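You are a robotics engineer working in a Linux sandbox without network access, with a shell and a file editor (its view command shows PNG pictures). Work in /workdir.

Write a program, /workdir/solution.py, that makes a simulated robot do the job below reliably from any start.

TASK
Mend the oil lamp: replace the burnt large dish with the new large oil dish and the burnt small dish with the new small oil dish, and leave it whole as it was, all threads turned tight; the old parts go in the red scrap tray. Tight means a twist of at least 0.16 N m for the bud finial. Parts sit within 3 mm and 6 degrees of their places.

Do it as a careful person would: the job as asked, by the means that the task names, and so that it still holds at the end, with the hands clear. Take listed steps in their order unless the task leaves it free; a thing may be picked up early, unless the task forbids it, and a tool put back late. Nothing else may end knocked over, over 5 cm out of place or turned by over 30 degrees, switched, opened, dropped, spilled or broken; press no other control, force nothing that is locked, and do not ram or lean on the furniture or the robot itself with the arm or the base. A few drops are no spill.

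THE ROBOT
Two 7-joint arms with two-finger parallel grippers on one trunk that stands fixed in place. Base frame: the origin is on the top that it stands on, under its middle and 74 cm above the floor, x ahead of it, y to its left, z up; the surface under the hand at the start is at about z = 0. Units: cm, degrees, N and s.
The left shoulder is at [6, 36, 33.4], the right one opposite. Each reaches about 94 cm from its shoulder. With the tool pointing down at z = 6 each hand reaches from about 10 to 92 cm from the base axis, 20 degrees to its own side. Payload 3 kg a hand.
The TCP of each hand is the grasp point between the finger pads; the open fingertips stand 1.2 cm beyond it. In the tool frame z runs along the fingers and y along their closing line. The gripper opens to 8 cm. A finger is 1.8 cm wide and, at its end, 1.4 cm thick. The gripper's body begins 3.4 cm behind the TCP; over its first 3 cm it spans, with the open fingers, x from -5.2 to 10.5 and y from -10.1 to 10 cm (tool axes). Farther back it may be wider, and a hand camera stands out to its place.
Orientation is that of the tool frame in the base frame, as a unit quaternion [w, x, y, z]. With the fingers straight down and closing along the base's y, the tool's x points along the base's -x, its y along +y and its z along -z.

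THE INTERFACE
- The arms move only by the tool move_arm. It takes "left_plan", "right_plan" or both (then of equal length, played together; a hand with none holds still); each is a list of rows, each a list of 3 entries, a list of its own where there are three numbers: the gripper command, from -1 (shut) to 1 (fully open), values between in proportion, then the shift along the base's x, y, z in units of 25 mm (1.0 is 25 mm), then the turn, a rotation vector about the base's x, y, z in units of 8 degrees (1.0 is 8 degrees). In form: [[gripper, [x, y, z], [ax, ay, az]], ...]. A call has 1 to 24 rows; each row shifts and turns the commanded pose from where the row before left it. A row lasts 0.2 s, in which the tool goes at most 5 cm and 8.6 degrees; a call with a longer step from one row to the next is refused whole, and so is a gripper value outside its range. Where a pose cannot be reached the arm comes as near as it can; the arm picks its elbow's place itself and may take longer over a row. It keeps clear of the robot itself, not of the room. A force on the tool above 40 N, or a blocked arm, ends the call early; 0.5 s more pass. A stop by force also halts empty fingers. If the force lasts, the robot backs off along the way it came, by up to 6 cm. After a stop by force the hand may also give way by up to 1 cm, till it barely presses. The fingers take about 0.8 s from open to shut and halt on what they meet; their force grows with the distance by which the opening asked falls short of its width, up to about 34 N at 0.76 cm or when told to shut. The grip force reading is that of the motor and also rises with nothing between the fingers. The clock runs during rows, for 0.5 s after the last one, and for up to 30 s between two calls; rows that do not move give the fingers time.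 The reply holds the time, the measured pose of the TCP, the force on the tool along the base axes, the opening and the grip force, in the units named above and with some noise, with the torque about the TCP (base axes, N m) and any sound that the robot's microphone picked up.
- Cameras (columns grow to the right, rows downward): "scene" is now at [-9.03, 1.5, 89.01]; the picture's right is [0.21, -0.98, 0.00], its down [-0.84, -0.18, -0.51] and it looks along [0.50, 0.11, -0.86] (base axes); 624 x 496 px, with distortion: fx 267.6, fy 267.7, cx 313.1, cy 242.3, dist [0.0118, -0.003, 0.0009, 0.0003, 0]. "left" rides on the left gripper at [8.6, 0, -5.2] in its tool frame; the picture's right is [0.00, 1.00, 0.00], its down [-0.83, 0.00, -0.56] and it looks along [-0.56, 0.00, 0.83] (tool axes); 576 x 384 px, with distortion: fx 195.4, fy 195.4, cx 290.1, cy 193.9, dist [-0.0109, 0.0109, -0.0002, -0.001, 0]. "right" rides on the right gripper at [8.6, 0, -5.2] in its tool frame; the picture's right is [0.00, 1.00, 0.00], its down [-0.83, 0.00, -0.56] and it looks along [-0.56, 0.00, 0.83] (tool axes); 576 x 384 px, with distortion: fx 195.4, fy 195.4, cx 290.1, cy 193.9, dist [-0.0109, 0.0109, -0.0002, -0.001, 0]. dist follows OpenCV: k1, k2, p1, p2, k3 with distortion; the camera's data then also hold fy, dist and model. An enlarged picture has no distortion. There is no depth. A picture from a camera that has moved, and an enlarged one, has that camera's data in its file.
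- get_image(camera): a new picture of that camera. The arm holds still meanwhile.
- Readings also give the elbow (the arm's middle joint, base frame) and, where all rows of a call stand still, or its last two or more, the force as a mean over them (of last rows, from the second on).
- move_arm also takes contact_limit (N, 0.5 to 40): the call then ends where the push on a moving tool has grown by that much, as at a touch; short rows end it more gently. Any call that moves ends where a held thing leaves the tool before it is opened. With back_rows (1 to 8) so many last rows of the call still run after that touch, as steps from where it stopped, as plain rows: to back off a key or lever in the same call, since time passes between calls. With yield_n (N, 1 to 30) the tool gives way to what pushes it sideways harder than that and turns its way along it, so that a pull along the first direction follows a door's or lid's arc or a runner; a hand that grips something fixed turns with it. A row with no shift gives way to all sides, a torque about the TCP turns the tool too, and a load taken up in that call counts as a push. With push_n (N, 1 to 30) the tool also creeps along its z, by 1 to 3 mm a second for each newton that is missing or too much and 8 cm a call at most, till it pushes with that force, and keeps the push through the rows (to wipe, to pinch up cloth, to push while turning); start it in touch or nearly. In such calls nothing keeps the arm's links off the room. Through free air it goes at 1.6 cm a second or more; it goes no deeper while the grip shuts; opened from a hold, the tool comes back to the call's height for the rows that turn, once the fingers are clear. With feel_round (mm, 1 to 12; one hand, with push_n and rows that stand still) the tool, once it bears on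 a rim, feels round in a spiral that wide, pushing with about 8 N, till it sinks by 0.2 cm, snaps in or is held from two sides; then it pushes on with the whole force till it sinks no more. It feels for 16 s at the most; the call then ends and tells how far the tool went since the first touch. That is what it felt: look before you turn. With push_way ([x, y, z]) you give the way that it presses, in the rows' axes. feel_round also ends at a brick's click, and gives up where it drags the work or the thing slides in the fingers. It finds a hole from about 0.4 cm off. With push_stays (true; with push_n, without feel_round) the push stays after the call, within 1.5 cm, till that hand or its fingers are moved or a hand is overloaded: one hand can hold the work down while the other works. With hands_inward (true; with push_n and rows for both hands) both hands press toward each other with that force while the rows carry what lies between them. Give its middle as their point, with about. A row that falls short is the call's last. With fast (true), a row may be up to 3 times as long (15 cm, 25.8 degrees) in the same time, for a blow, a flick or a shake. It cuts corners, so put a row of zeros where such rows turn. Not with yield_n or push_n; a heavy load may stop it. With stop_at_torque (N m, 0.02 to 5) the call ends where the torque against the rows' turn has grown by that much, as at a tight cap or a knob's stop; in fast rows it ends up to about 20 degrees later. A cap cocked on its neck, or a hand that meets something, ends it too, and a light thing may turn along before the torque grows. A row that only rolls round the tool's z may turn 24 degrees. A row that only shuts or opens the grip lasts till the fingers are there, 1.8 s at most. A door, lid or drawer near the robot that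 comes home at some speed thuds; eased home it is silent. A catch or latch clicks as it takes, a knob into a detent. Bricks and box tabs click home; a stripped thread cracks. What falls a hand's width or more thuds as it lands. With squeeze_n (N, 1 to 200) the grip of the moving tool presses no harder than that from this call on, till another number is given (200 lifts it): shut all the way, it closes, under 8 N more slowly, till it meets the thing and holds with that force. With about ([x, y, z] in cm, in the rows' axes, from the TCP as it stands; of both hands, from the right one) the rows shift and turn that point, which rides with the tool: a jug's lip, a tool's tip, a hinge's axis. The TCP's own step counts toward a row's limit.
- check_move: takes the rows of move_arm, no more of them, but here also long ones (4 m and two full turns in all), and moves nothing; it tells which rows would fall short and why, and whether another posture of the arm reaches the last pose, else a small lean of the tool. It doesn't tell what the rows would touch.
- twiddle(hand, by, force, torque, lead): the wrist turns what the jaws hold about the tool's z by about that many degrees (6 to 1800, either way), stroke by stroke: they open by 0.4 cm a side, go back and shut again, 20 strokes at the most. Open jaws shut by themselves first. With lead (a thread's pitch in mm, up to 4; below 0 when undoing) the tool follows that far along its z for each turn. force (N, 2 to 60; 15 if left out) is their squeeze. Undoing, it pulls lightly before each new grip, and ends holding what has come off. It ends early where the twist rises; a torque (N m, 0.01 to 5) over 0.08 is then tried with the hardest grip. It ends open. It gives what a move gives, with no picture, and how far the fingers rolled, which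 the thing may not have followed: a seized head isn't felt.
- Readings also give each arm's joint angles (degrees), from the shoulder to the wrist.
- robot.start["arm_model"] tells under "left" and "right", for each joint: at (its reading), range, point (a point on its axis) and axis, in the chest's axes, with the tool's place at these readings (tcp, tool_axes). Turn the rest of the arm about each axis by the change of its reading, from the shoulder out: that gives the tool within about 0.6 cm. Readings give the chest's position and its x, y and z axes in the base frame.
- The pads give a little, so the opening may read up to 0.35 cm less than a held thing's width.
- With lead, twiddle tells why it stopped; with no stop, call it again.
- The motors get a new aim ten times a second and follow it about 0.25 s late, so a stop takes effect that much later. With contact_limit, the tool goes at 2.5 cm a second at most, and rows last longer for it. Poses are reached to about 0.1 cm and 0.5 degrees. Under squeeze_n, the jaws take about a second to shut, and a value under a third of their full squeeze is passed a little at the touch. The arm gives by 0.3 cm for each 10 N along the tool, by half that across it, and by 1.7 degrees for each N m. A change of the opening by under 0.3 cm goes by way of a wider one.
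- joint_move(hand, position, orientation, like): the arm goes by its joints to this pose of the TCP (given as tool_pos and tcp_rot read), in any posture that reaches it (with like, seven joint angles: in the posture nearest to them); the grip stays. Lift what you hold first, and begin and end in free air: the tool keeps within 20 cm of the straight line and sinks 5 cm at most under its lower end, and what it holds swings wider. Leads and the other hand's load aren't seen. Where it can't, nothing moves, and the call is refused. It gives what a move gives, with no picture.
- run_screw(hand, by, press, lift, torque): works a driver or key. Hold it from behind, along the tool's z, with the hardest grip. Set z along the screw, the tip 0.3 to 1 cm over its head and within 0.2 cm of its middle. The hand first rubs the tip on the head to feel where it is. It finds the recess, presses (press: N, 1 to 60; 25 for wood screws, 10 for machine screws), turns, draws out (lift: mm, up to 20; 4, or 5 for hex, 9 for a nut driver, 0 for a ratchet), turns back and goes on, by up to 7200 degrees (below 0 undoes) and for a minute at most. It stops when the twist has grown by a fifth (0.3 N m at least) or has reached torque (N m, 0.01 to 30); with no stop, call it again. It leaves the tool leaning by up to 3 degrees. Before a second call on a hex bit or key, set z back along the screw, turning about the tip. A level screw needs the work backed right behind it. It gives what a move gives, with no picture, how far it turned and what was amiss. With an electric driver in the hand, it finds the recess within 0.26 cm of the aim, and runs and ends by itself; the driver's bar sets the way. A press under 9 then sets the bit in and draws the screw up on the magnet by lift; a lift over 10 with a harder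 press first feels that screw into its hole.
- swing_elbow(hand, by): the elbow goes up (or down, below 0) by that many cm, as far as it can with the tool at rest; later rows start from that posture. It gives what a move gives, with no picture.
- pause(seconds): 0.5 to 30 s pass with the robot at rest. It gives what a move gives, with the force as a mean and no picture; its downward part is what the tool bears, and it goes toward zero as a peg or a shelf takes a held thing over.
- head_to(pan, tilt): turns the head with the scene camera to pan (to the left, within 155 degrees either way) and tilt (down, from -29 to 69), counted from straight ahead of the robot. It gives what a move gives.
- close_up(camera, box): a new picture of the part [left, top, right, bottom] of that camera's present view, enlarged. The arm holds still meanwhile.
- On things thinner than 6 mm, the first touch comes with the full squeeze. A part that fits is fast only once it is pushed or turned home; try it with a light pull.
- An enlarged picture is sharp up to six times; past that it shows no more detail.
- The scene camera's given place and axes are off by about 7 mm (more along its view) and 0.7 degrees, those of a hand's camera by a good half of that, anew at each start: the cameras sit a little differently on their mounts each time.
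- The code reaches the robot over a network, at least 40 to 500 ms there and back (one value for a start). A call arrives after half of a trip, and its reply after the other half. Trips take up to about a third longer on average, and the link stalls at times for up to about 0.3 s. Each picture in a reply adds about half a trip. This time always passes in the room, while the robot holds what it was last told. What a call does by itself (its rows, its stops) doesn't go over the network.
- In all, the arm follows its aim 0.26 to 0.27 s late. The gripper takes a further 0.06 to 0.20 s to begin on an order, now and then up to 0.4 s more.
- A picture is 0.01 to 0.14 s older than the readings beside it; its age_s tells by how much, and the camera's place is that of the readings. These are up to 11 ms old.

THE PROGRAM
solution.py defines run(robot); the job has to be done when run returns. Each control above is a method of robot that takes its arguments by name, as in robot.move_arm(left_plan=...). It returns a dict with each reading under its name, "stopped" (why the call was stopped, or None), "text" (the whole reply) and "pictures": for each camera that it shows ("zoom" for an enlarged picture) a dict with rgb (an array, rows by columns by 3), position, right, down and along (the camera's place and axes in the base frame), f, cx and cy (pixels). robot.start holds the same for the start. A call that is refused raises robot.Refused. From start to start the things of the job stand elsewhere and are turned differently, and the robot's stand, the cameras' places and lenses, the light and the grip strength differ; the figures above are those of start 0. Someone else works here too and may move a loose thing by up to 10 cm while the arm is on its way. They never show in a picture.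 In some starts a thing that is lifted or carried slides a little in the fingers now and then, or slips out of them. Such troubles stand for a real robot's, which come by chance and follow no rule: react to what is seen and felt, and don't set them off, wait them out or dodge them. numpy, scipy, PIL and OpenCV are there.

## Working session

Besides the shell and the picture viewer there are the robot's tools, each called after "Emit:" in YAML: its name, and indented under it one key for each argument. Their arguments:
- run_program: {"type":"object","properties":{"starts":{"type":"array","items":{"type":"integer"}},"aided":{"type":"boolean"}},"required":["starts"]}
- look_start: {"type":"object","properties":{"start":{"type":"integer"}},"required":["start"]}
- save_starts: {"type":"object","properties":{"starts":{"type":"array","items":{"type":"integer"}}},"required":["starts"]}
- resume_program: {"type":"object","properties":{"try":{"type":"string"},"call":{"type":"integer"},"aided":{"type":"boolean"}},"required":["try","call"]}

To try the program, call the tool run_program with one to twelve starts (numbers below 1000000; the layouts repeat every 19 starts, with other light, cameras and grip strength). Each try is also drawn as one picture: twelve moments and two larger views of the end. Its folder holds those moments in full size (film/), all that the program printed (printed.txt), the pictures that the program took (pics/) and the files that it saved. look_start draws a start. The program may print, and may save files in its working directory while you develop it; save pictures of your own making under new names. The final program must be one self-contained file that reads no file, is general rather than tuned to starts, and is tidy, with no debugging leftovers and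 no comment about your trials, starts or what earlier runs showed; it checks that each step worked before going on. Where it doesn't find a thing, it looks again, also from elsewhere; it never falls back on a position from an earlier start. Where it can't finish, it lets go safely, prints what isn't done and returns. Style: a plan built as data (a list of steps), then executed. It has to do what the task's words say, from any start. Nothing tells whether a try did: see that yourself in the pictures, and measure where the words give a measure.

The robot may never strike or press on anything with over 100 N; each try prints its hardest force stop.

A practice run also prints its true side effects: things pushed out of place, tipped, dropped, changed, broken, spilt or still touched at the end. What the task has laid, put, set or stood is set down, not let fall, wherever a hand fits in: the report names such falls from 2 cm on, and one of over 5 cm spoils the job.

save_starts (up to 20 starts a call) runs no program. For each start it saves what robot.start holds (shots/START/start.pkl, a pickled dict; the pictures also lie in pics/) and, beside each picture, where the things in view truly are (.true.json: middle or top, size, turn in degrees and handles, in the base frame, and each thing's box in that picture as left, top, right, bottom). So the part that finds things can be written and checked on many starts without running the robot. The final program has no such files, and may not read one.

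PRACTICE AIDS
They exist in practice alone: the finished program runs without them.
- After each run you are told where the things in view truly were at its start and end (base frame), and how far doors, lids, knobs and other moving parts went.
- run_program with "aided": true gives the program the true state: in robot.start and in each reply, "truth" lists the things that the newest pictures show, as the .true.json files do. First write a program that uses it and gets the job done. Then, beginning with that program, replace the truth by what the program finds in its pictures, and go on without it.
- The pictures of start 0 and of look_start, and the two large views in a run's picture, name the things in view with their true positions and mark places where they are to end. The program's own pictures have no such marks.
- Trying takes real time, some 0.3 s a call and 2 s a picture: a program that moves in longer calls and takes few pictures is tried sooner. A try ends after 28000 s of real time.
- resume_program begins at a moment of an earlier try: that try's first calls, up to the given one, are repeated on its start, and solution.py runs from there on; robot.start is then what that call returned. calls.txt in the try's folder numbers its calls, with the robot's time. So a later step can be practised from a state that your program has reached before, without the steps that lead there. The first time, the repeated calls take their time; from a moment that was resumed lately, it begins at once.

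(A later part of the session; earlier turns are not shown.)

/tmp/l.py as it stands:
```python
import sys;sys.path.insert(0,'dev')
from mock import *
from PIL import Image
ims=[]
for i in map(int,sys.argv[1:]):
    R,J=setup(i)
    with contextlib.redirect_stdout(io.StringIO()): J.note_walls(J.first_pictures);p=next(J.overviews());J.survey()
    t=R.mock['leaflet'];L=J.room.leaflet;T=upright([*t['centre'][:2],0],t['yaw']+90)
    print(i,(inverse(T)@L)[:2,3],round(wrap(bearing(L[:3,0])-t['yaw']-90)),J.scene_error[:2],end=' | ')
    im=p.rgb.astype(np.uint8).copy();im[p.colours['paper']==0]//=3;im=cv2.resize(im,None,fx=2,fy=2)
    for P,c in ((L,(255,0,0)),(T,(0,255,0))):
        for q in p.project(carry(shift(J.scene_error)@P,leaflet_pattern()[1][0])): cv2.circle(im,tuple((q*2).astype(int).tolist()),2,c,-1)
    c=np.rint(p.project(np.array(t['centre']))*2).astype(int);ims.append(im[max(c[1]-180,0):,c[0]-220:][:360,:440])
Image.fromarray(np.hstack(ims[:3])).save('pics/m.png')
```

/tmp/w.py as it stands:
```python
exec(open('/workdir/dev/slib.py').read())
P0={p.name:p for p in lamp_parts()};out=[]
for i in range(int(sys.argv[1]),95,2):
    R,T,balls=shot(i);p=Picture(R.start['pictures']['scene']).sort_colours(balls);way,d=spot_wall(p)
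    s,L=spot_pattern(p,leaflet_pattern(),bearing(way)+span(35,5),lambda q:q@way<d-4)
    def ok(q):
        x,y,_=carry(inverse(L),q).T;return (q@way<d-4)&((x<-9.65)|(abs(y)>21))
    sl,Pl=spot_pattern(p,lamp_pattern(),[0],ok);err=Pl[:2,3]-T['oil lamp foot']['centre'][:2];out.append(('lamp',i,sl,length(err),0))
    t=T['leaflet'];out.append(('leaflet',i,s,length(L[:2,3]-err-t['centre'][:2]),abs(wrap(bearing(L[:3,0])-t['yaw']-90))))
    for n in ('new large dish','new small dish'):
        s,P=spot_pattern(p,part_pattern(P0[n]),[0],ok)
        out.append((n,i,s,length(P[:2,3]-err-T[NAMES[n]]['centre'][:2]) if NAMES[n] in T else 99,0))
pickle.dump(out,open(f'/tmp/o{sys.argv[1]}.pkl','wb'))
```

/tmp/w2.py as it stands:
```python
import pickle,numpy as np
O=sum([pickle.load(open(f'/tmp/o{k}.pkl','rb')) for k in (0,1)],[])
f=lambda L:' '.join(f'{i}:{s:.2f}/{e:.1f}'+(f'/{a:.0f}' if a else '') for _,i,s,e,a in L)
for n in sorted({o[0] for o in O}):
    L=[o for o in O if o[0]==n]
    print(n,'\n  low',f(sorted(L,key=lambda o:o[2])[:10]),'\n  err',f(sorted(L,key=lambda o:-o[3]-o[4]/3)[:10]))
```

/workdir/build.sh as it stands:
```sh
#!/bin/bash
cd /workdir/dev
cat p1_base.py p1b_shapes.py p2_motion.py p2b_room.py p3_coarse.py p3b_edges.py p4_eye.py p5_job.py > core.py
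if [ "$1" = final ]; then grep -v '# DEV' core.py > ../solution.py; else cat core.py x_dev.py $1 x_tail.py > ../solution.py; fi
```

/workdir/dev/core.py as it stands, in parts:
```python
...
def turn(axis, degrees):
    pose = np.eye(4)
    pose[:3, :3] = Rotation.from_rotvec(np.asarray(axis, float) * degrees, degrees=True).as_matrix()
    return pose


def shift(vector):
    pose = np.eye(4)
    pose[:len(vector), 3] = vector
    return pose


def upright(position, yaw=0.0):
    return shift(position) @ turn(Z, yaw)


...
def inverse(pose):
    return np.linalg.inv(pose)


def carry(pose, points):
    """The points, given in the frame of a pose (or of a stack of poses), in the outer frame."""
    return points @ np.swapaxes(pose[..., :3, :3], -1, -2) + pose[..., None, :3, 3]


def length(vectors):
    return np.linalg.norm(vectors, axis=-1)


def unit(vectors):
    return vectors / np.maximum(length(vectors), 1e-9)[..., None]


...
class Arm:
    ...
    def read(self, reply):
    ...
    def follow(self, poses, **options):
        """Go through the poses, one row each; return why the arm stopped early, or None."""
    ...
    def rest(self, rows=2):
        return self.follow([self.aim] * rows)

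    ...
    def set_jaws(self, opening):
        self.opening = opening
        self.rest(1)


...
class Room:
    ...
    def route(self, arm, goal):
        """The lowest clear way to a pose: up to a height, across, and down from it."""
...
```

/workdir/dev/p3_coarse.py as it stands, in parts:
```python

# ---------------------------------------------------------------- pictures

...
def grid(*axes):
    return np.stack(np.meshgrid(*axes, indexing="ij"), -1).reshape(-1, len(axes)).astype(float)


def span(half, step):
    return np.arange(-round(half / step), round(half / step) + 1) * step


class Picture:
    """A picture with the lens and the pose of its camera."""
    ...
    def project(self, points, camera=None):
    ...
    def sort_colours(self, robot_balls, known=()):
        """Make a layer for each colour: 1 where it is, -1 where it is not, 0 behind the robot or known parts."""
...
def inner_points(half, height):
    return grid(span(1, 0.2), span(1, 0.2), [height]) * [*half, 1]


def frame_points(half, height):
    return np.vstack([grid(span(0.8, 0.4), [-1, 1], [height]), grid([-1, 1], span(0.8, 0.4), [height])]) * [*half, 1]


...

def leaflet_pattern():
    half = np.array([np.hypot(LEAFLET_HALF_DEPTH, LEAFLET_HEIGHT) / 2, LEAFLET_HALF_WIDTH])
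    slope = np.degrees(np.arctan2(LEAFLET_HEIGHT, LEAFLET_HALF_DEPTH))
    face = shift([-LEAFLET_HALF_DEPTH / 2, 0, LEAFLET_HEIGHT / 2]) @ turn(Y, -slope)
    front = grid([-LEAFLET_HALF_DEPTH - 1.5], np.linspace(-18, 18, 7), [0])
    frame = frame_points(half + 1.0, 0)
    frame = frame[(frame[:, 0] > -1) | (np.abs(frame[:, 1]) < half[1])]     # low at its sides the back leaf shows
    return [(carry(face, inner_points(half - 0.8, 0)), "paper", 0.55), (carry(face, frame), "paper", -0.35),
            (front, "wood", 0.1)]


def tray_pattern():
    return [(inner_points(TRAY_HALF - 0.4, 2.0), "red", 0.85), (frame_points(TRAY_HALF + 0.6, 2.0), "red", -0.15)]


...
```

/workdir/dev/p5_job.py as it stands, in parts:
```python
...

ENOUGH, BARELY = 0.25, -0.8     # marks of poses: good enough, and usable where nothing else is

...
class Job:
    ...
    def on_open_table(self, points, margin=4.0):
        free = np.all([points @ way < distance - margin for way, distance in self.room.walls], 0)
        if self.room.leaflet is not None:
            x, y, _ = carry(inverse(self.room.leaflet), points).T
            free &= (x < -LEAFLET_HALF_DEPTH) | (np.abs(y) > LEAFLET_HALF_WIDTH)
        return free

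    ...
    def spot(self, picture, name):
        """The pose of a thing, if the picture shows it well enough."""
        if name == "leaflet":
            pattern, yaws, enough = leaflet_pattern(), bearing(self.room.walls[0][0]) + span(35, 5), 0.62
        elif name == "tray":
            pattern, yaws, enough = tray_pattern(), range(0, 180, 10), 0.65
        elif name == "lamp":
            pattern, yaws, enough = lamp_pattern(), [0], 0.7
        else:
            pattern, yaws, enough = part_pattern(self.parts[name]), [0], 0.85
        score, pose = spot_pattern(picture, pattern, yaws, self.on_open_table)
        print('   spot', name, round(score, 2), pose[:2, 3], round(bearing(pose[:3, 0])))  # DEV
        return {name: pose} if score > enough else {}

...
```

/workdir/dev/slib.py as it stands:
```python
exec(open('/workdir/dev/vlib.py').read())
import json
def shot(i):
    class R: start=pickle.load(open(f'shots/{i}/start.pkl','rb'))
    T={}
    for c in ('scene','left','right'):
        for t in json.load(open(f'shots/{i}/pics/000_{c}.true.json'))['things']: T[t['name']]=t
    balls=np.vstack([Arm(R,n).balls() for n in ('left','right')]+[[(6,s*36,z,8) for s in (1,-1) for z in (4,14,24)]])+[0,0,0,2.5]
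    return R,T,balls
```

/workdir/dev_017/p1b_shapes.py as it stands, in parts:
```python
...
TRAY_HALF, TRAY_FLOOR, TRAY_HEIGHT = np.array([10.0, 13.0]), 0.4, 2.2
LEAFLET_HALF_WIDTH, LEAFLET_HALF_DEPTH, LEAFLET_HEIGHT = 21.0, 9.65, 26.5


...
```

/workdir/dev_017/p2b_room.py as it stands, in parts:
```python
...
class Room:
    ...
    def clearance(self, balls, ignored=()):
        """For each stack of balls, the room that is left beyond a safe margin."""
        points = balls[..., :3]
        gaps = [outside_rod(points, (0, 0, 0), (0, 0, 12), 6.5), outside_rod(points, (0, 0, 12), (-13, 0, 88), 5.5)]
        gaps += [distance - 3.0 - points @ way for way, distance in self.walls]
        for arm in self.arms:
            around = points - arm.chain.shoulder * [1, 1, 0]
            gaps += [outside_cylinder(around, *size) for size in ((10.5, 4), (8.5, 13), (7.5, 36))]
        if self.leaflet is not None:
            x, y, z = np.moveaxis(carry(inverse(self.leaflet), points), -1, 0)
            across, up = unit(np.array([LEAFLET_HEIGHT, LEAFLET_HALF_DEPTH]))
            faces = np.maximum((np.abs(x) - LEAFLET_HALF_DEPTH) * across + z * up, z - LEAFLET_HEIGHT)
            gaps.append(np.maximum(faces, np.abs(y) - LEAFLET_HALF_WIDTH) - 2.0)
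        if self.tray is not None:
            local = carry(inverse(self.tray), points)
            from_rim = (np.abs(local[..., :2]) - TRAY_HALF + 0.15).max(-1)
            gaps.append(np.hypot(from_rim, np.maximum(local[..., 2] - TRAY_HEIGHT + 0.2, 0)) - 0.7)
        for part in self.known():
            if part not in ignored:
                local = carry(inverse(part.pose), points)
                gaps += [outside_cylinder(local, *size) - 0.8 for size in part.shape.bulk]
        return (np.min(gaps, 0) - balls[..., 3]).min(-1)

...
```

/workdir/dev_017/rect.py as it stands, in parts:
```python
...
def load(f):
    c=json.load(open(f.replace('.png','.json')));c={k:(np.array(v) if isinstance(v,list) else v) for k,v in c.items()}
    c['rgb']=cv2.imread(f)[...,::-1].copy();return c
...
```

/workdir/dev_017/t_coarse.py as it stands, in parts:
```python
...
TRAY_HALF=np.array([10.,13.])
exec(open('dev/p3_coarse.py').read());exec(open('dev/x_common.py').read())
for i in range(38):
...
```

View /workdir/pics/m.png

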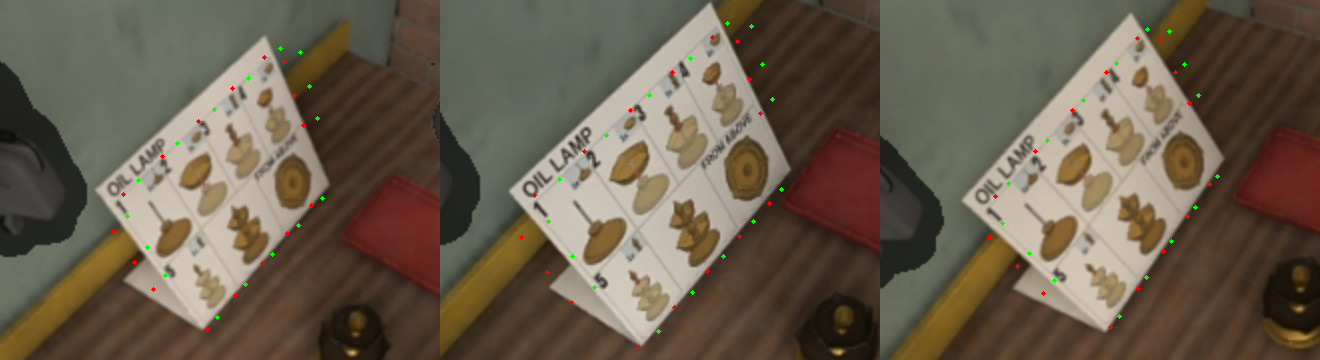

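```bash
cd /workdir && export OPENBLAS_NUM_THREADS=1; cat > /tmp/l2.py <<'E'
exec(open('/workdir/dev/slib.py').read())
from scipy.optimize import minimize
D=[]
for i in range(0,95,2):
    R,T,balls=shot(i);t=T['leaflet'];P=upright([*t['centre'][:2],0],t['yaw']+90)
    for c in ('scene','left','right'):
        p=Picture(R.start['pictures'][c]).sort_colours(balls if c=='scene' else [])
        D.append((p,P,ndimage.gaussian_filter(p.colours['paper'],2)))
print(t)
def cost(q):
    x0,x1,z1,w=q;u=np.linspace(-.8,.8,9)[:,None];a=np.array([x0,0,0]);b=np.array([x1,0,z1]);e=unit(b-a);m=a+(b-a)*(.75+u/4)
    E=np.vstack([a+u*w*Y,b+u*w*Y,m+w*Y,m-w*Y]);N=np.repeat([-e,e,Y,-Y],9,0)*.6;s=0
    for p,P,L in D:
        f=lambda x:ndimage.map_coordinates(L,p.project(carry(P,x)).T[::-1],order=1)
        s+=(f(E-N)-f(E+N)).mean()
    return -s/len(D)
for q in ([-9.65,0,29,21],[-9.65,-2,27,21]):
    r=minimize(cost,q,method='Nelder-Mead',options=dict(initial_simplex=np.vstack([q,q+np.eye(4)]),xatol=.03));print(r.x,r.fun)
print(cost([-9.65,0,26.5,21]))
E
python3 /tmp/l2.py
```

```text
{'name': 'leaflet', 'centre': [54.9, -20.1, 13.3], 'size': [42.0, 19.3, 26.5], 'yaw': -95.0, 'tilt': 0, 'foot_top_z': [0.0, 26.5], 'box': [319, 154, 568, 306]}
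[-9.61  5.42 26.56 21.08] -0.7510477933669013
[-9.6   2.7  21.54 21.1 ] -0.5603595529575665
-0.3059920173762541
```

```bash
cd /workdir && export OPENBLAS_NUM_THREADS=1; python3 - <<'E'
p='dev/p1b_shapes.py';s=open(p).read()
s=s.replace('''LEAFLET_HALF_WIDTH, LEAFLET_HALF_DEPTH, LEAFLET_HEIGHT = 21.0, 9.65, 26.5
''','''LEAFLET_HALF, LEAFLET_FRONT = np.array([15.25, 21.0]), -9.65
LEAFLET_FACE = shift(X * LEAFLET_FRONT) @ turn(Y, -60.5) @ shift(X * LEAFLET_HALF[0])
''')
open(p,'w').write(s)
p='dev/p3_coarse.py';s=open(p).read()
a=s.index('def leaflet_pattern');b=s.index('def tray_pattern')
s=s[:a]+'''def leaflet_pattern():
    frame = frame_points(LEAFLET_HALF + 1.0, 0)
    frame = frame[(frame[:, 0] > -1) | (np.abs(frame[:, 1]) < LEAFLET_HALF[1])]     # lower down the back leaf shows
    return [(carry(LEAFLET_FACE, inner_points(LEAFLET_HALF - 0.8, 0)), "paper", 0.55),
            (carry(LEAFLET_FACE, frame), "paper", -0.35), (grid([LEAFLET_FRONT - 1.5], span(18, 6), [0]), "wood", 0.1)]


'''+s[b:]
open(p,'w').write(s)
p='dev/p2b_room.py';s=open(p).read()
a=s.index('            x, y, z = np.moveaxis(carry(inverse(self.leaflet)');b=s.index('        if self.tray is not None')
s=s[:a]+'''            up, along, out = np.moveaxis(carry(inverse(self.leaflet @ LEAFLET_FACE), points), -1, 0)
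            gaps.append(np.max([out, up - LEAFLET_HALF[0], np.abs(along) - LEAFLET_HALF[1]], 0) - 2.5)
'''+s[b:]
open(p,'w').write(s)
p='dev/p5_job.py';s=open(p).read()
s=s.replace('(x < -LEAFLET_HALF_DEPTH) | (np.abs(y) > LEAFLET_HALF_WIDTH)','(x < LEAFLET_FRONT) | (np.abs(y) > LEAFLET_HALF[1])')
s=s.replace('span(35, 5), 0.62','span(35, 5), 0.68')
open(p,'w').write(s)
E
./build.sh; python3 /tmp/l.py 4 27 25 20 21 29 33 0 5 16;  python3 /tmp/w.py 0 & python3 /tmp/w.py 1; wait; python3 /tmp/w2.py | sed -n 4,6p
```

```text
4 [0.23 1.2 ] 0 [ 0.2 -1. ] | 27 [0.36 0.5 ] 0 [ 1.47 -1.17] | 25 [0.13 0.45] 0 [ 1.7 -1.9] | 20 [0.01 0.28] -2 [-0.2 -0.1] | 21 [0.46 0.12] -1 [0.  0.1] | 29 [-0.62 -0.44] -2 [-0.9  0.8] | 33 [1.02 0.98] 2 [0.3 1. ] | 0 [-0.6   0.03] 0 [-0.7  0.1] | 5 [-1.01 -0.16] 0 [1.4 1.8] | 16 [-0.12  0.08] 0 [-0.7  1.9] | leaflet 
  low 61:0.67/4.5/1 23:0.74/4.9/1 11:0.75/1.1/1 25:0.76/3.5/1 46:0.78/3.2/2 84:0.78/3.5/0 21:0.81/1.6/0 65:0.81/2.8/0 27:0.81/1.2/1 6:0.82/0.9/0 
  err 23:0.74/4.9/1 30:0.84/4.5/1 61:0.67/4.5/1 25:0.76/3.5/1 46:0.78/3.2/2 84:0.78/3.5/0 63:0.87/2.9/1 65:0.81/2.8/0 88:0.87/1.5/2 21:0.81/1.6/0
```

```bash
cd /workdir && export OPENBLAS_NUM_THREADS=1; python3 dev/mock.py $(seq 0 2 94) > /tmp/a.txt 2>&1 & python3 dev/mock.py $(seq 1 2 94) > /tmp/b.txt 2>&1; wait; cat /tmp/a.txt /tmp/b.txt | wc -l; cat /tmp/a.txt /tmp/b.txt | grep -E "FAIL|Error| -[0-9]| 0\.[0-4][0-9]?[|,]|e-|T=[4-9]" | cut -c1-200
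```

```text
Still running in the background as job /tmp/bash_jobs.1000/946418ffdc7d (pid 5931).
```

```bash
cat /tmp/bash_jobs.1000/946418ffdc7d/stdout | sed -E 's/ leaf.*side/ s/' | sort -n | cut -c1-150
```

```text
16:L [33. 18.  0.] 1.81,R 1.86|L 0.28|L [36. 18.  0.] 2.1,R 1.86|L 1.86,R [36. 18.  0.] 1.21|L 1.98|L 1.86|L 2.19 s 96 T=424 e7
35:L [39.  6.  0.] 1.81,R 1.86|L 0.28|L [36. 15.  0.] 2.1,R 1.86|L 1.86,R [36. 15.  0.] 1.21|L 1.98|L 1.86|L 2.19 s 104 T=420 e6
54:L [39.  6.  0.] 1.81,R 1.86|L 0.28|L [36. 15.  0.] 2.1,R 1.86|L 1.86,R [36. 15.  0.] 1.21|L 1.98|L 1.86|L 2.19 s 96 T=421 e6
73:L [39.  6.  0.] 1.81,R 1.86|L 0.29|L [36. 15.  0.] 2.1,R 1.86|L 1.86,R [36. 15.  0.] 1.21|L 1.99|L 1.86|L 2.19 s 87 T=419 e6
92:L [39.  6.  0.] 1.81,R 1.86|L 0.28|L [36. 15.  0.] 2.1,R 1.86|L 1.86,R [36. 15.  0.] 1.21|L 1.98|L 1.86|L 2.18 s 96 T=419 e6
95
```

```bash
cd /workdir && sed -i 's/^ENOUGH, BARELY = 0.25, -0.8 /ENOUGH, BARELY = 0.5, -0.8  /' dev/p5_job.py && cat > dev/mkdrop.py <<'E'
import pickle,sys
T=eval(sys.argv[1])
K={round(pickle.load(open(f'shots/{i}/start.pkl','rb'))['pictures']['scene']['f'],1):v for i,v in T.items()};assert len(K)==len(T)
open('dev/x_drop.py','w').write(f'''
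DROPS={K}
_travel=Job.travel_to
def travel_to(self,arm,goal,insist=True):
    D=DROPS.get(round(self.robot.start['pictures']['scene']['f'],1),[])
    if arm.load and self.foot.pose is not None:
        home=length(goal[:2,3]-self.foot.pose[:2,3])<8
        for d in D:
            if d[0]==arm.load.name and d[1]==home:
                D.remove(d);way=self.room.route(arm,goal);P=np.array([(p@arm.hold)[:2,3] for p in way])
                k=np.argmax(length(P-P[0])>=d[2]) if d[2]>=0 else np.argmax(length(P-P[-1])<=-d[2])
                print('   FORCED DROP',d)
                if k: arm.follow(way[:k+1])
                arm.set_jaws(arm.width+2.5);arm.rest(3);arm.set_jaws(0)
                break
    _travel(self,arm,goal,insist)
Job.travel_to=travel_to
''')
E
python3 dev/mkdrop.py "{1:[('finial',0,12),('stem',1,-12)],2:[('stem',0,2),('finial',1,-4)],3:[('finial',0,2),('stem',0,12)],13:[('stem',1,0),('finial',1,0)],7:[('new large dish',1,-4),('new small dish',1,-5)],10:[('burnt small dish',0,3),('burnt large dish',0,6)]}" && ./build.sh x_drop.py
```

```text
(no output)
```

Emit:
run_program:
  starts: [1,2,3,13,7,10]
  aided: true

```text
start 1: the program ran to its end; ended at 629 s after 271 calls; force stops 0; side effects: none; picture: runs/022_start1/film.png
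truly, at the start (base frame, cm): oil lamp foot middle [37.8, -13.3, 5.7], turned -52.0 degrees; large oil dish middle [22.0, 3.3, 1.0], turned 88.0 degrees; lamp stem middle [37.8, -13.3, 7.5], turned -52.0 degrees; small oil dish middle [7.0, 20.0, 1.0], turned 108.0 degrees; bud finial middle [37.8, -13.3, 13.5], turned -52.0 degrees; burnt large dish middle [37.6, -13.5, 5.4], turned -52.0 degrees; burnt small dish middle [37.6, -13.4, 11.3], turned -52.0 degrees; scrap top [56.6, -36.8, 0.4], turned -45.0 degrees; leaflet middle [63.0, -0.1, 13.3], turned -42.0 degrees; red scrap tray middle [56.6, -36.8, 1.1], turned -45.0 degrees
truly, at the end (base frame, cm): oil lamp foot middle [37.8, -13.3, 5.7], turned -52.0 degrees; large oil dish middle [37.5, -13.1, 5.4], turned -124.0 degrees; lamp stem middle [37.8, -13.3, 7.5], turned 92.0 degrees; small oil dish middle [7.0, 20.0, 1.0], turned 108.0 degrees; bud finial middle [34.8, -25.0, 2.9], turned -156.0 degrees; burnt large dish middle [60.5, -32.6, 1.4], turned -144.0 degrees; burnt small dish middle [48.6, -39.3, 1.4], turned -8.0 degrees; scrap top [56.6, -36.8, 0.4], turned -45.0 degrees; red scrap tray middle [56.6, -36.8, 1.1], turned -45.0 degrees
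10 troubles / Not done: fit the new small dish; screw the finial on tight; check the tray and draw the h

start 2: the program ran to its end; ended at 784 s after 406 calls; force stops 0; side effects: none; picture: runs/022_start2/film.png
truly, at the start (base frame, cm): oil lamp foot middle [40.6, -15.1, 5.7], turned -34.0 degrees; large oil dish middle [13.6, -16.1, 1.0], turned -161.0 degrees; lamp stem middle [40.6, -15.1, 7.5], turned -34.0 degrees; small oil dish middle [27.9, 9.1, 1.0], turned 124.0 degrees; bud finial middle [40.6, -15.1, 13.5], turned -34.0 degrees; burnt large dish middle [40.4, -15.4, 5.4], turned -34.0 degrees; burnt small dish middle [40.5, -15.3, 11.3], turned -34.0 degrees; scrap top [56.6, -36.8, 0.4], turned -45.0 degrees; leaflet middle [62.6, 3.4, 13.3], turned -45.0 degrees; red scrap tray middle [56.6, -36.8, 1.1], turned -45.0 degrees
truly, at the end (base frame, cm): oil lamp foot middle [40.6, -15.1, 5.7], turned -34.0 degrees; large oil dish middle [40.3, -15.0, 5.4], turned -109.0 degrees; lamp stem middle [40.6, -15.1, 7.5], turned -59.0 degrees; small oil dish middle [32.5, -19.6, 1.3], turned 72.0 degrees; bud finial middle [38.3, -15.6, 5.9], turned 22.0 degrees; burnt large dish middle [60.5, -32.7, 1.4], turned -143.0 degrees; burnt small dish middle [48.6, -39.3, 1.4], turned -9.0 degrees; scrap top [56.6, -36.8, 0.4], turned -45.0 degrees; red scrap tray middle [56.6, -36.8, 1.1], turned -45.0 degrees
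10 troubles / Not done: screw the finial on tight; check the tray and draw the hands back

start 3: the program ran to its end; ended at 1664 s after 766 calls; force stops 0; side effects: none; picture: runs/022_start3/film.png
truly, at the start (base frame, cm): oil lamp foot middle [39.5, -23.8, 5.7], turned -65.0 degrees; large oil dish middle [20.5, -11.4, 1.0], turned 178.0 degrees; lamp stem middle [39.5, -23.8, 7.5], turned -65.0 degrees; small oil dish middle [49.4, 8.7, 1.0], turned -157.0 degrees; bud finial middle [39.5, -23.8, 13.5], turned -65.0 degrees; burnt large dish middle [39.2, -23.9, 5.4], turned -65.0 degrees; burnt small dish middle [39.3, -23.9, 11.3], turned -65.0 degrees; scrap top [39.0, -51.0, 0.4], turned -90.0 degrees; red scrap tray middle [39.0, -51.0, 1.1], turned -90.0 degrees; leaflet middle [70.9, -27.1, 13.3], turned -91.0 degrees
truly, at the end (base frame, cm): oil lamp foot middle [39.5, -23.7, 5.7], turned -65.0 degrees; large oil dish middle [20.5, -11.4, 1.0], turned 178.0 degrees; lamp stem middle [39.5, -23.8, 8.4], turned -71.0 degrees; small oil dish middle [49.4, 8.7, 1.0], turned -157.0 degrees; bud finial middle [40.1, -20.2, 7.3], turned 118.0 degrees; burnt large dish middle [39.2, -23.6, 5.9], turned -64.0 degrees; burnt small dish middle [39.4, -21.1, 8.3], turned -16.0 degrees; scrap top [39.0, -51.0, 0.4], turned -90.0 degrees; red scrap tray middle [39.0, -51.0, 1.1], turned -90.0 degrees; leaflet middle [70.9, -27.1, 13.3], turned -91.0 degrees
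8 troubles / Not done: stand the finial aside; put the burnt small dish in the tray; stand the stem asi

start 13: the program ran to its end; ended at 862 s after 460 calls; force stops 0; side effects: pressed on partition with the arm or base; picture: runs/022_start13/film.png
truly, at the start (base frame, cm): oil lamp foot middle [39.7, -9.9, 5.7], turned -14.0 degrees; large oil dish middle [20.0, -15.8, 1.0], turned -46.0 degrees; lamp stem middle [39.7, -9.9, 7.5], turned -14.0 degrees; small oil dish middle [16.7, 12.2, 1.0], turned -98.0 degrees; bud finial middle [39.7, -9.9, 13.5], turned -14.0 degrees; burnt large dish middle [39.6, -10.2, 5.4], turned -14.0 degrees; burnt small dish middle [39.7, -10.1, 11.3], turned -14.0 degrees; scrap top [56.6, -36.8, 0.4], turned -45.0 degrees; leaflet middle [55.9, 4.9, 13.3], turned -46.0 degrees; red scrap tray middle [56.6, -36.8, 1.1], turned -45.0 degrees
truly, at the end (base frame, cm): oil lamp foot middle [39.7, -9.9, 5.7], turned -14.0 degrees; large oil dish middle [39.6, -9.6, 5.4], turned -159.0 degrees; lamp stem middle [39.8, -10.0, 7.5], turned 84.0 degrees; small oil dish middle [39.6, -9.9, 11.3], turned -86.0 degrees; bud finial middle [39.7, -9.9, 13.5], turned 98.0 degrees; burnt large dish middle [60.2, -32.9, 1.4], turned -72.0 degrees; burnt small dish middle [48.5, -39.0, 1.4], turned 5.0 degrees; scrap top [56.6, -36.8, 0.4], turned -45.0 degrees; leaflet middle [55.9, 4.9, 13.3], turned -46.0 degrees
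7 troubles / The lamp is mended.

start 7: the program ran to its end; ended at 713 s after 371 calls; force stops 0; side effects: none; picture: runs/022_start7/film.png
truly, at the start (base frame, cm): oil lamp foot middle [32.6, -19.5, 5.7], turned -155.0 degrees; large oil dish middle [38.2, 25.2, 1.0], turned -81.0 degrees; lamp stem middle [32.6, -19.5, 7.5], turned -155.0 degrees; small oil dish middle [20.4, 17.1, 1.0], turned 127.0 degrees; bud finial middle [32.6, -19.5, 13.5], turned -155.0 degrees; burnt large dish middle [32.5, -19.2, 5.4], turned -155.0 degrees; burnt small dish middle [32.5, -19.3, 11.3], turned -155.0 degrees; scrap top [34.0, -46.0, 0.4], turned -90.0 degrees; leaflet middle [56.4, -8.6, 13.3], turned -99.0 degrees; red scrap tray middle [34.0, -46.0, 1.1], turned -90.0 degrees
truly, at the end (base frame, cm): oil lamp foot middle [32.5, -19.5, 5.7], turned -155.0 degrees; large oil dish middle [32.3, -19.5, 5.4], turned -84.0 degrees; lamp stem middle [32.6, -19.5, 7.5], turned -148.0 degrees; small oil dish middle [32.4, -19.3, 11.3], turned -155.0 degrees; bud finial middle [32.5, -19.5, 13.5], turned 105.0 degrees; burnt large dish middle [39.4, -48.2, 1.4], turned 174.0 degrees; burnt small dish middle [26.7, -50.2, 1.4], turned 114.0 degrees; scrap top [34.0, -46.0, 0.4], turned -90.0 degrees; red scrap tray middle [34.0, -46.0, 1.1], turned -90.0 degrees
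2 troubles / The lamp is mended.

start 10: the program ran to its end; ended at 987 s after 441 calls; force stops 0; side effects: none; picture: runs/022_start10/film.png
truly, at the start (base frame, cm): oil lamp foot middle [19.3, -10.0, 5.7], turned -85.0 degrees; large oil dish middle [18.4, 11.6, 1.0], turned -69.0 degrees; small oil dish middle [29.6, 35.1, 1.0], turned -119.0 degrees; bud finial middle [19.3, -10.0, 13.5], turned -85.0 degrees; burnt large dish middle [19.0, -10.0, 5.4], turned -85.0 degrees; burnt small dish middle [19.0, -10.0, 11.3], turned -85.0 degrees; scrap top [34.0, -36.0, 0.4], turned -90.0 degrees; leaflet middle [61.6, 0.6, 13.3], turned -73.0 degrees; red scrap tray middle [34.0, -36.0, 1.1], turned -90.0 degrees
truly, at the end (base frame, cm): oil lamp foot middle [19.3, -10.0, 5.7], turned -85.0 degrees; large oil dish middle [18.9, -10.1, 5.4], turned -84.0 degrees; lamp stem middle [19.2, -10.0, 7.5], turned -122.0 degrees; small oil dish middle [19.0, -10.1, 11.3], turned -85.0 degrees; bud finial middle [19.3, -10.0, 13.5], turned 71.0 degrees; burnt large dish middle [39.8, -36.3, 1.4], turned 114.0 degrees; burnt small dish middle [26.9, -36.2, 1.4], turned 6.0 degrees; scrap top [34.0, -36.0, 0.4], turned -90.0 degrees; red scrap tray middle [34.0, -36.0, 1.1], turned -90.0 degrees
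7 troubles / The lamp is mended.
```

```bash
cd /workdir && cat tr.sh && cat build.sh && ls runs | tail -20 && wc -l dev/p*.py && ./tr.sh 022
```

```text
#!/bin/bash
for d in /workdir/runs/$1*; do echo "#### $(basename $d)"; grep -E -B${2:-1} "^Trouble|FIND|Traceback|Error|Not done" $d/log.txt | grep -v '^--' | sed -E 's/ +/ /g; s/stopped in row [0-9]+ \((left|right) hand\)://; s/; the commanded.*//' | cut -c1-130; done
#!/bin/bash
cd /workdir/dev
cat p1_base.py p1b_shapes.py p2_motion.py p2b_room.py p3_coarse.py p3b_edges.py p4_eye.py p5_job.py > core.py
if [ "$1" = final ]; then grep -v '# DEV' core.py > ../solution.py; else cat core.py x_dev.py $1 x_tail.py > ../solution.py; fi
017_start5
017_start9
018_start20
018_start21
018_start22
018_start25
018_start26
018_start27
018_start29
018_start30
018_start32
018_start33
018_start34
018_start37
022_start1
022_start10
022_start13
022_start2
022_start3
022_start7
  100 dev/p1_base.py
  148 dev/p1b_shapes.py
  173 dev/p2_motion.py
  122 dev/p2b_room.py
  165 dev/p3_coarse.py
  251 dev/p3b_edges.py
   46 dev/p4_aided.py
   83 dev/p4_eye.py
  743 dev/p5_job.py
 1831 total
#### 022_start1
 FORCED DROP ('finial', 0, 12)
Trouble: the finial slipped out of the left hand
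 lead 1.0 [ 35.4 -25.4] last [ 34.87 -24.99 15.09]
 FIND v9 finial n 578 sup 0.88 [ 34.72 -24.98 2.92] err [-0.08 0.02 0.02] lean 0.1/0
 FORCED DROP ('stem', 1, -12)
Trouble: the stem slipped out of the left hand
 lead 1.0 [ 29.4 -14.2] last [ 29.35 -14.22 14.07]
 FIND v38 stem n 1188 sup 0.89 [ 29.38 -14.05 2.81] err [-0.02 0.05 0.01] lean 0.1/0
 v52 stem lamp sup 0.84 0.90 err [-0.06 0.01 0. ] lean 0.0/0
Trouble: the right hand did not arrive: out of reach
new small dish right table [ 36. -54. 0.] 0.47
Trouble: the right hand did not arrive: out of reach
new small dish right table [ 36. -54. 0.] 0.13
Trouble: the right hand did not arrive: out of reach
new small dish right lamp None 0.01
Trouble: the right hand did not arrive: out of reach
new small dish right lamp None 0.0
Trouble: the right hand did not arrive: out of reach
new small dish right lamp None 0.0
Trouble: the right hand did not arrive: out of reach
new small dish right lamp None 0.0
Trouble: the right hand did not arrive: out of reach
new small dish right lamp None 0.0
Trouble: the right hand did not arrive: out of reach
Not done: fit the new small dish; screw the finial on tight; check the tray and draw the hands back
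#### 022_start10
 FORCED DROP ('burnt small dish', 0, 3)
Trouble: the burnt small dish slipped out of the left hand
 lead 1.0 [ 16. -20.8] last [ 20.55 -14.23 15.7 ]
 FIND v13 burnt small dish n 666 sup 0.92 [ 16.22 -19.56 0.95] err [-0.01 -0.04 -0.05] lean 1.1/0
 FORCED DROP ('burnt large dish', 0, 6)
Trouble: the burnt large dish slipped out of the left hand
 lead 1.0 [ 29.8 -15.4] last [ 23.53 -16.03 13.97]
 FIND v32 burnt large dish n 593 sup 0.85 [ 29.89 -15.05 0.96] err [-0.03 -0.1 -0.04] lean 0.1/0
new small dish right lamp None 1.86
Trouble: the right hand did not arrive: out of reach
finial left lamp None 3.0
Trouble: the left hand did not arrive: out of reach
finial left lamp None 1.0
Trouble: the left hand did not arrive: out of reach
 v65 finial hand sup 0.89 0.89 err [0.05 0.02 0.02] lean 0.5/0
Trouble: the left hand did not arrive: out of reach
Trouble: the left hand did not arrive: out of reach
 lead 1.0 [ 42.4 -15.2] last [ 41.91 -15.03 2.86]
 FIND v66 finial n 578 sup 0.85 [ 41.87 -15.03 2.88] err [-0.03 -0.03 -0.02] lean 0.2/0
#### 022_start13
 STOP left 224.5  the arm was blocked
Trouble: the left hand did not arrive:  the arm was blocked
 STOP left 229.9  the arm was blocked (forearm on something outside)
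Trouble: the left hand did not arrive:  the arm was blocked (forearm on something outside)
 STOP right 248.4  the held thing left the tool
Trouble: the burnt large dish slipped out of the right hand
 lead 0.58 [ 43.2 -10. ] last [39.83 -9.82 12.82]
 FIND v21 burnt large dish n 3456 sup 0.84 [ 39.86 -10.01 5.33] err [ 0.2 -0.04 -0.07] lean 0.4/0 BIG
 FORCED DROP ('stem', 1, 0)
Trouble: the stem slipped out of the left hand
 lead 1.0 [ 37.49 -23.42] last [ 37.04 -23.51 7.79]
 FIND v41 stem n 605 sup 0.85 [ 37.08 -23.48 2.8 ] err [ 0.08 -0.08 0. ] lean 179.8/0
 v47 stem hand sup 0.49 0.49 err [-0.26 -0.65 3.22] lean 43.5/9 BIG
Trouble: cannot make out how the stem sits in the left hand
 lead 1.0 [ 29.8 -24.29] last [ 29.95 -24.02 5.49]
 FIND v48 stem n 593 sup 0.87 [ 29.14 -24.11 2.8 ] err [ 0.04 -0.01 0. ] lean 0.2/0
 lower 0.57 F [ 0.1 -0.5 0.7] w 0.3 : the force on the tool changed 
Trouble: the new small dish does not go over the rod
 FORCED DROP ('finial', 1, 0)
Trouble: the finial slipped out of the left hand
 lead 1.0 [ 36.2 -29.8] last [ 36.06 -29.97 7.74]
 FIND v74 finial n 578 sup 0.83 [ 36.08 -30. 2.84] err [ 0.08 -0. -0.06] lean 0.2/0
#### 022_start2
 FORCED DROP ('stem', 0, 2)
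Trouble: the stem slipped out of the left hand
 lead 1.0 [ 30.2 -21.6] last [ 37.32 -17.43 15.27]
 FIND v18 stem n 618 sup 0.85 [ 29.64 -21.56 1.41] err [ 0.04 -0.06 0.01] lean 89.8/90
 v42 new large dish lamp sup 0.90 0.89 err [-0.02 0.03 0. ] lean 0.0/0
Trouble: the right hand did not arrive: no way is clear
 FORCED DROP ('finial', 1, -4)
Trouble: the finial slipped out of the left hand
 lead 0.45 [ 36.69 -15.67] last [ 39.11 -18.86 17.02]
 FIND v69 finial n 6388 sup 0.67 [ 37.28 -17.27 7.45] err [-0.02 -0.07 0.05] lean 57.9/60
 at grip F [-0.2 0.2 2.2] w 3.57 ): the force on the tool changed
Trouble: the right hand did not get hold of the finial
 v74 finial loose sup 0.27 0.27 err [-1.15 -1.57 1.52] lean 60.3/90 BIG
Trouble: the finial is not where it should be
 lead 0.9 [ 31.27 -19.27] last [ 37.15 -17.17 7.42]
 FIND v75 finial n 858 sup 0.32 [ 30.32 -19.09 0.85] err [-7.98 -3.49 -5.05] lean 69.4/90 BIG
 FIND v79 finial n 6422 sup 0.65 [ 38.31 -15.67 6.03] err [ 0.01 -0.07 0.13] lean 88.0/90
Trouble: no hand can bring the finial to the lamp
Trouble: no hand can bring the finial to the lamp
Trouble: no hand can bring the finial to the lamp
Trouble: no hand can bring the finial to the lamp
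Trouble: no hand can bring the finial to the lamp
Not done: screw the finial on tight; check the tray and draw the hands back
#### 022_start3
 FORCED DROP ('finial', 0, 2)
Trouble: the finial slipped out of the left hand
 lead 0.45 [ 16.69 -11.77] last [ 39.89 -19.54 17.58]
 FIND v9 finial n 6301 sup 0.54 [ 39.31 -23.86 11.12] err [-0.79 -3.66 3.82] lean 44.0/35 BIG
 FIND v13 finial n 6486 sup 0.55 [ 38.66 -22.67 8.12] err [-1.44 -2.47 0.82] lean 161.3/35 BIG
 FIND v17 finial n 3195 sup 0.37 [ 19.1 -16.17 1.34] err [-21. 4.03 -5.96] lean 81.3/35 BIG
 lead 1.0 [59.07 56.07] last [ 39.89 -19.54 17.58]
 FIND v22 finial n 578 sup 0.22 [63.7 52.84 2.01] err [23.6 73.04 -5.29] lean 118.0/35 BIG
 lead 0.9 [ 72.4 -51.48] last [ 39.89 -19.54 17.58]
 FIND v30 finial n 578 sup 0.20 [ 75.88 -52.08 1.31] err [ 35.78 -31.88 -5.99] lean 120.4/35 BIG
 lead 0.85 [ 68.63 -46.11] last [ 39.89 -19.54 17.58]
 FIND v37 finial n 578 sup 0.34 [ 64.67 -40.95 3.12] err [ 24.57 -20.75 -4.18] lean 152.9/35 BIG
 lead 0.8 [81.8 48.4] last [ 39.89 -19.54 17.58]
 FIND v43 finial n 578 sup 0.25 [82.66 48.66 1.74] err [42.56 68.86 -5.56] lean 37.0/35 BIG
 lead 0.8 [ 81.54 -52.82] last [ 39.89 -19.54 17.58]
Trouble: the finial is nowhere to be seen
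 lead 0.45 [ 16.69 -11.77] last [ 39.89 -19.54 17.58]
 FIND v48 finial n 6301 sup 0.58 [ 39.52 -23.96 10.97] err [-0.58 -3.76 3.67] lean 53.0/35 BIG
 v52 finial loose sup 0.20 0.20 err [-0.51 -3.73 3.68] lean 53.3/35 BIG
Trouble: the finial is not where it should be
 lead 0.45 [ 10. -28.] last [ 39.59 -23.93 10.98]
 FIND v53 finial n 6485 sup 0.47 [ 39.76 -24.08 10.55] err [-0.34 -3.88 3.25] lean 46.1/35 BIG
 FIND v57 finial n 3195 sup 0.37 [ 16.93 -10.9 3.34] err [-23.17 9.3 -3.96] lean 46.3/35 BIG
 lead 1.0 [59.4 55.2] last [ 39.59 -23.93 10.98]
 FIND v62 finial n 578 sup 0.25 [63.56 50.1 2.01] err [23.46 70.3 -5.29] lean 102.2/35 BIG
 lead 0.9 [ 80.73 -76.33] last [ 39.59 -23.93 10.98]
 FIND v70 finial n 578 sup 0.22 [ 85.4 -80.8 1.09] err [ 45.3 -60.6 -6.21] lean 49.2/35 BIG
 lead 0.9 [ 69.2 -46.8] last [ 39.59 -23.93 10.98]
 FIND v77 finial n 578 sup 0.30 [ 74.16 -43.84 2.62] err [ 34.06 -23.64 -4.68] lean 137.4/35 BIG
 lead 0.8 [81.74 48.43] last [ 39.59 -23.93 10.98]
 FIND v83 finial n 578 sup 0.26 [82.66 48.69 1.69] err [42.56 68.89 -5.61] lean 37.3/35 BIG
 lead 0.8 [ 81.74 -52.92] last [ 39.59 -23.93 10.98]
Trouble: the finial is nowhere to be seen
 lead 0.45 [ 9.45 -33.43] last [ 39.59 -23.93 10.98]
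 FIND v88 finial n 6485 sup 0.49 [ 40.01 -24.86 8.26] err [-0.09 -4.66 0.96] lean 163.0/35 BIG
 FIND v92 finial n 3195 sup 0.33 [ 21.26 -16.12 1.46] err [-18.84 4.08 -5.84] lean 73.6/35 BIG
 lead 1.0 [59.6 55.2] last [ 39.59 -23.93 10.98]
 FIND v97 finial n 578 sup 0.25 [63.5 50.13 2.01] err [23.4 70.33 -5.29] lean 102.2/35 BIG
 lead 0.9 [ 72.2 -51.2] last [ 39.59 -23.93 10.98]
 FIND v105 finial n 578 sup 0.25 [ 76.43 -46.13 1.93] err [ 36.33 -25.93 -5.37] lean 60.4/35 BIG
 lead 0.85 [ 68.57 -46.63] last [ 39.59 -23.93 10.98]
 FIND v112 finial n 578 sup 0.26 [ 64.2 -48.06 1.25] err [ 24.1 -27.86 -6.05] lean 84.9/35 BIG
 lead 0.8 [82.13 48.53] last [ 39.59 -23.93 10.98]
 FIND v118 finial n 578 sup 0.27 [82.05 48.42 2.53] err [41.95 68.62 -4.77] lean 37.1/35 BIG
 lead 0.8 [ 81.69 -52.82] last [ 39.59 -23.93 10.98]
Trouble: the finial is nowhere to be seen
 lead 0.45 [ 9.45 -33.43] last [ 39.59 -23.93 10.98]
 FIND v123 finial n 6485 sup 0.47 [ 39.17 -22.77 8.01] err [-0.93 -2.57 0.71] lean 166.6/35 BIG
 FIND v127 finial n 3195 sup 0.32 [ 21.49 -16.06 1.45] err [-18.61 4.14 -5.85] lean 79.8/35 BIG
 lead 1.0 [59.4 55.2] last [ 39.59 -23.93 10.98]
 FIND v132 finial n 578 sup 0.23 [63.25 50.16 1.95] err [23.15 70.36 -5.35] lean 102.4/35 BIG
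 lead 0.9 [ 72.51 -51.51] last [ 39.59 -23.93 10.98]
 FIND v140 finial n 578 sup 0.24 [ 76.5 -48.14 2.71] err [ 36.4 -27.94 -4.59] lean 146.5/35 BIG
 lead 0.85 [ 68.7 -46.3] last [ 39.59 -23.93 10.98]
 FIND v147 finial n 578 sup 0.26 [ 66.28 -41.63 2.18] err [ 26.18 -21.43 -5.12] lean 119.2/35 BIG
 lead 0.8 [81.8 48.4] last [ 39.59 -23.93 10.98]
 FIND v153 finial n 578 sup 0.27 [83.08 48.93 4.07] err [42.98 69.13 -3.23] lean 172.3/35 BIG
 lead 0.8 [ 81.63 -52.96] last [ 39.59 -23.93 10.98]
Trouble: the finial is nowhere to be seen
 lead 0.45 [ 9.45 -33.43] last [ 39.59 -23.93 10.98]
 FIND v158 finial n 6485 sup 0.46 [ 40.74 -23.84 8.13] err [ 0.64 -3.64 0.83] lean 163.8/35 BIG
 FIND v162 finial n 3195 sup 0.35 [ 16.45 -14.03 1.93] err [-23.65 6.17 -5.37] lean 71.3/35 BIG
 lead 1.0 [59.27 55.47] last [ 39.59 -23.93 10.98]
 FIND v167 finial n 578 sup 0.17 [55.95 52.56 3.28] err [15.85 72.76 -4.02] lean 33.2/35 BIG
 lead 0.9 [ 80.93 -77.16] last [ 39.59 -23.93 10.98]
 FIND v175 finial n 578 sup 0.30 [ 82.66 -81.73 4.29] err [ 42.56 -61.53 -3.01] lean 50.2/35 BIG
 lead 0.9 [ 69.6 -47.2] last [ 39.59 -23.93 10.98]
 FIND v182 finial n 578 sup 0.32 [ 74.04 -43.88 1.73] err [ 33.94 -23.68 -5.57] lean 137.1/35 BIG
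 lead 0.8 [82.2 48.6] last [ 39.59 -23.93 10.98]
 FIND v188 finial n 578 sup 0.27 [82.28 48.54 2.21] err [42.18 68.74 -5.09] lean 36.4/35 BIG
 lead 0.8 [ 81.75 -52.81] last [ 39.59 -23.93 10.98]
Trouble: the finial is nowhere to be seen
 lead 0.45 [ 9.45 -33.43] last [ 39.59 -23.93 10.98]
 FIND v193 finial n 6485 sup 0.43 [ 38.74 -23.24 8.2 ] err [-1.36 -3.04 0.9 ] lean 170.5/35 BIG
 FIND v197 finial n 3195 sup 0.35 [ 19.05 -16.02 1.5 ] err [-21.05 4.18 -5.8 ] lean 78.2/35 BIG
 lead 1.0 [59.6 55.2] last [ 39.59 -23.93 10.98]
 FIND v202 finial n 578 sup 0.21 [57.22 52.24 2.45] err [17.12 72.44 -4.85] lean 106.4/35 BIG
 lead 0.9 [ 72.35 -51.3 ] last [ 39.59 -23.93 10.98]
 FIND v210 finial n 578 sup 0.21 [ 75.19 -48.22 4.18] err [ 35.09 -28.02 -3.12] lean 53.7/35 BIG
 lead 0.85 [ 68.36 -46.07] last [ 39.59 -23.93 10.98]
 FIND v217 finial n 578 sup 0.28 [ 64.77 -40.97 3.23] err [ 24.67 -20.77 -4.07] lean 52.2/35 BIG
 lead 0.8 [82.04 48.4 ] last [ 39.59 -23.93 10.98]
 FIND v223 finial n 578 sup 0.26 [82.7 48.83 3.93] err [42.6 69.03 -3.37] lean 155.8/35 BIG
 lead 0.8 [ 81.6 -52.8] last [ 39.59 -23.93 10.98]
Trouble: the finial is nowhere to be seen
Not done: stand the finial aside; put the burnt small dish in the tray; stand the stem aside; put the burnt large dish in the tray
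#### 022_start7
 FORCED DROP ('new large dish', 1, -4)
Trouble: the new large dish slipped out of the left hand
 lead 0.61 [ 34.96 -21.38] last [ 32.39 -19.16 14.15]
 FIND v28 new large dish n 1735 sup 0.86 [ 32.55 -19.44 5.39] err [-0.08 0.01 -0.01] lean 0.4/0
 FORCED DROP ('new small dish', 1, -5)
Trouble: the new small dish slipped out of the right hand
 lead 0.45 [ 6.3 -34.24] last [ 31.5 -17.2 15.97]
 FIND v51 new small dish n 5548 sup 0.90 [ 30.25 -16.23 9.36] err [-0.13 -0.02 0.16] lean 44.0/44 BIG
```

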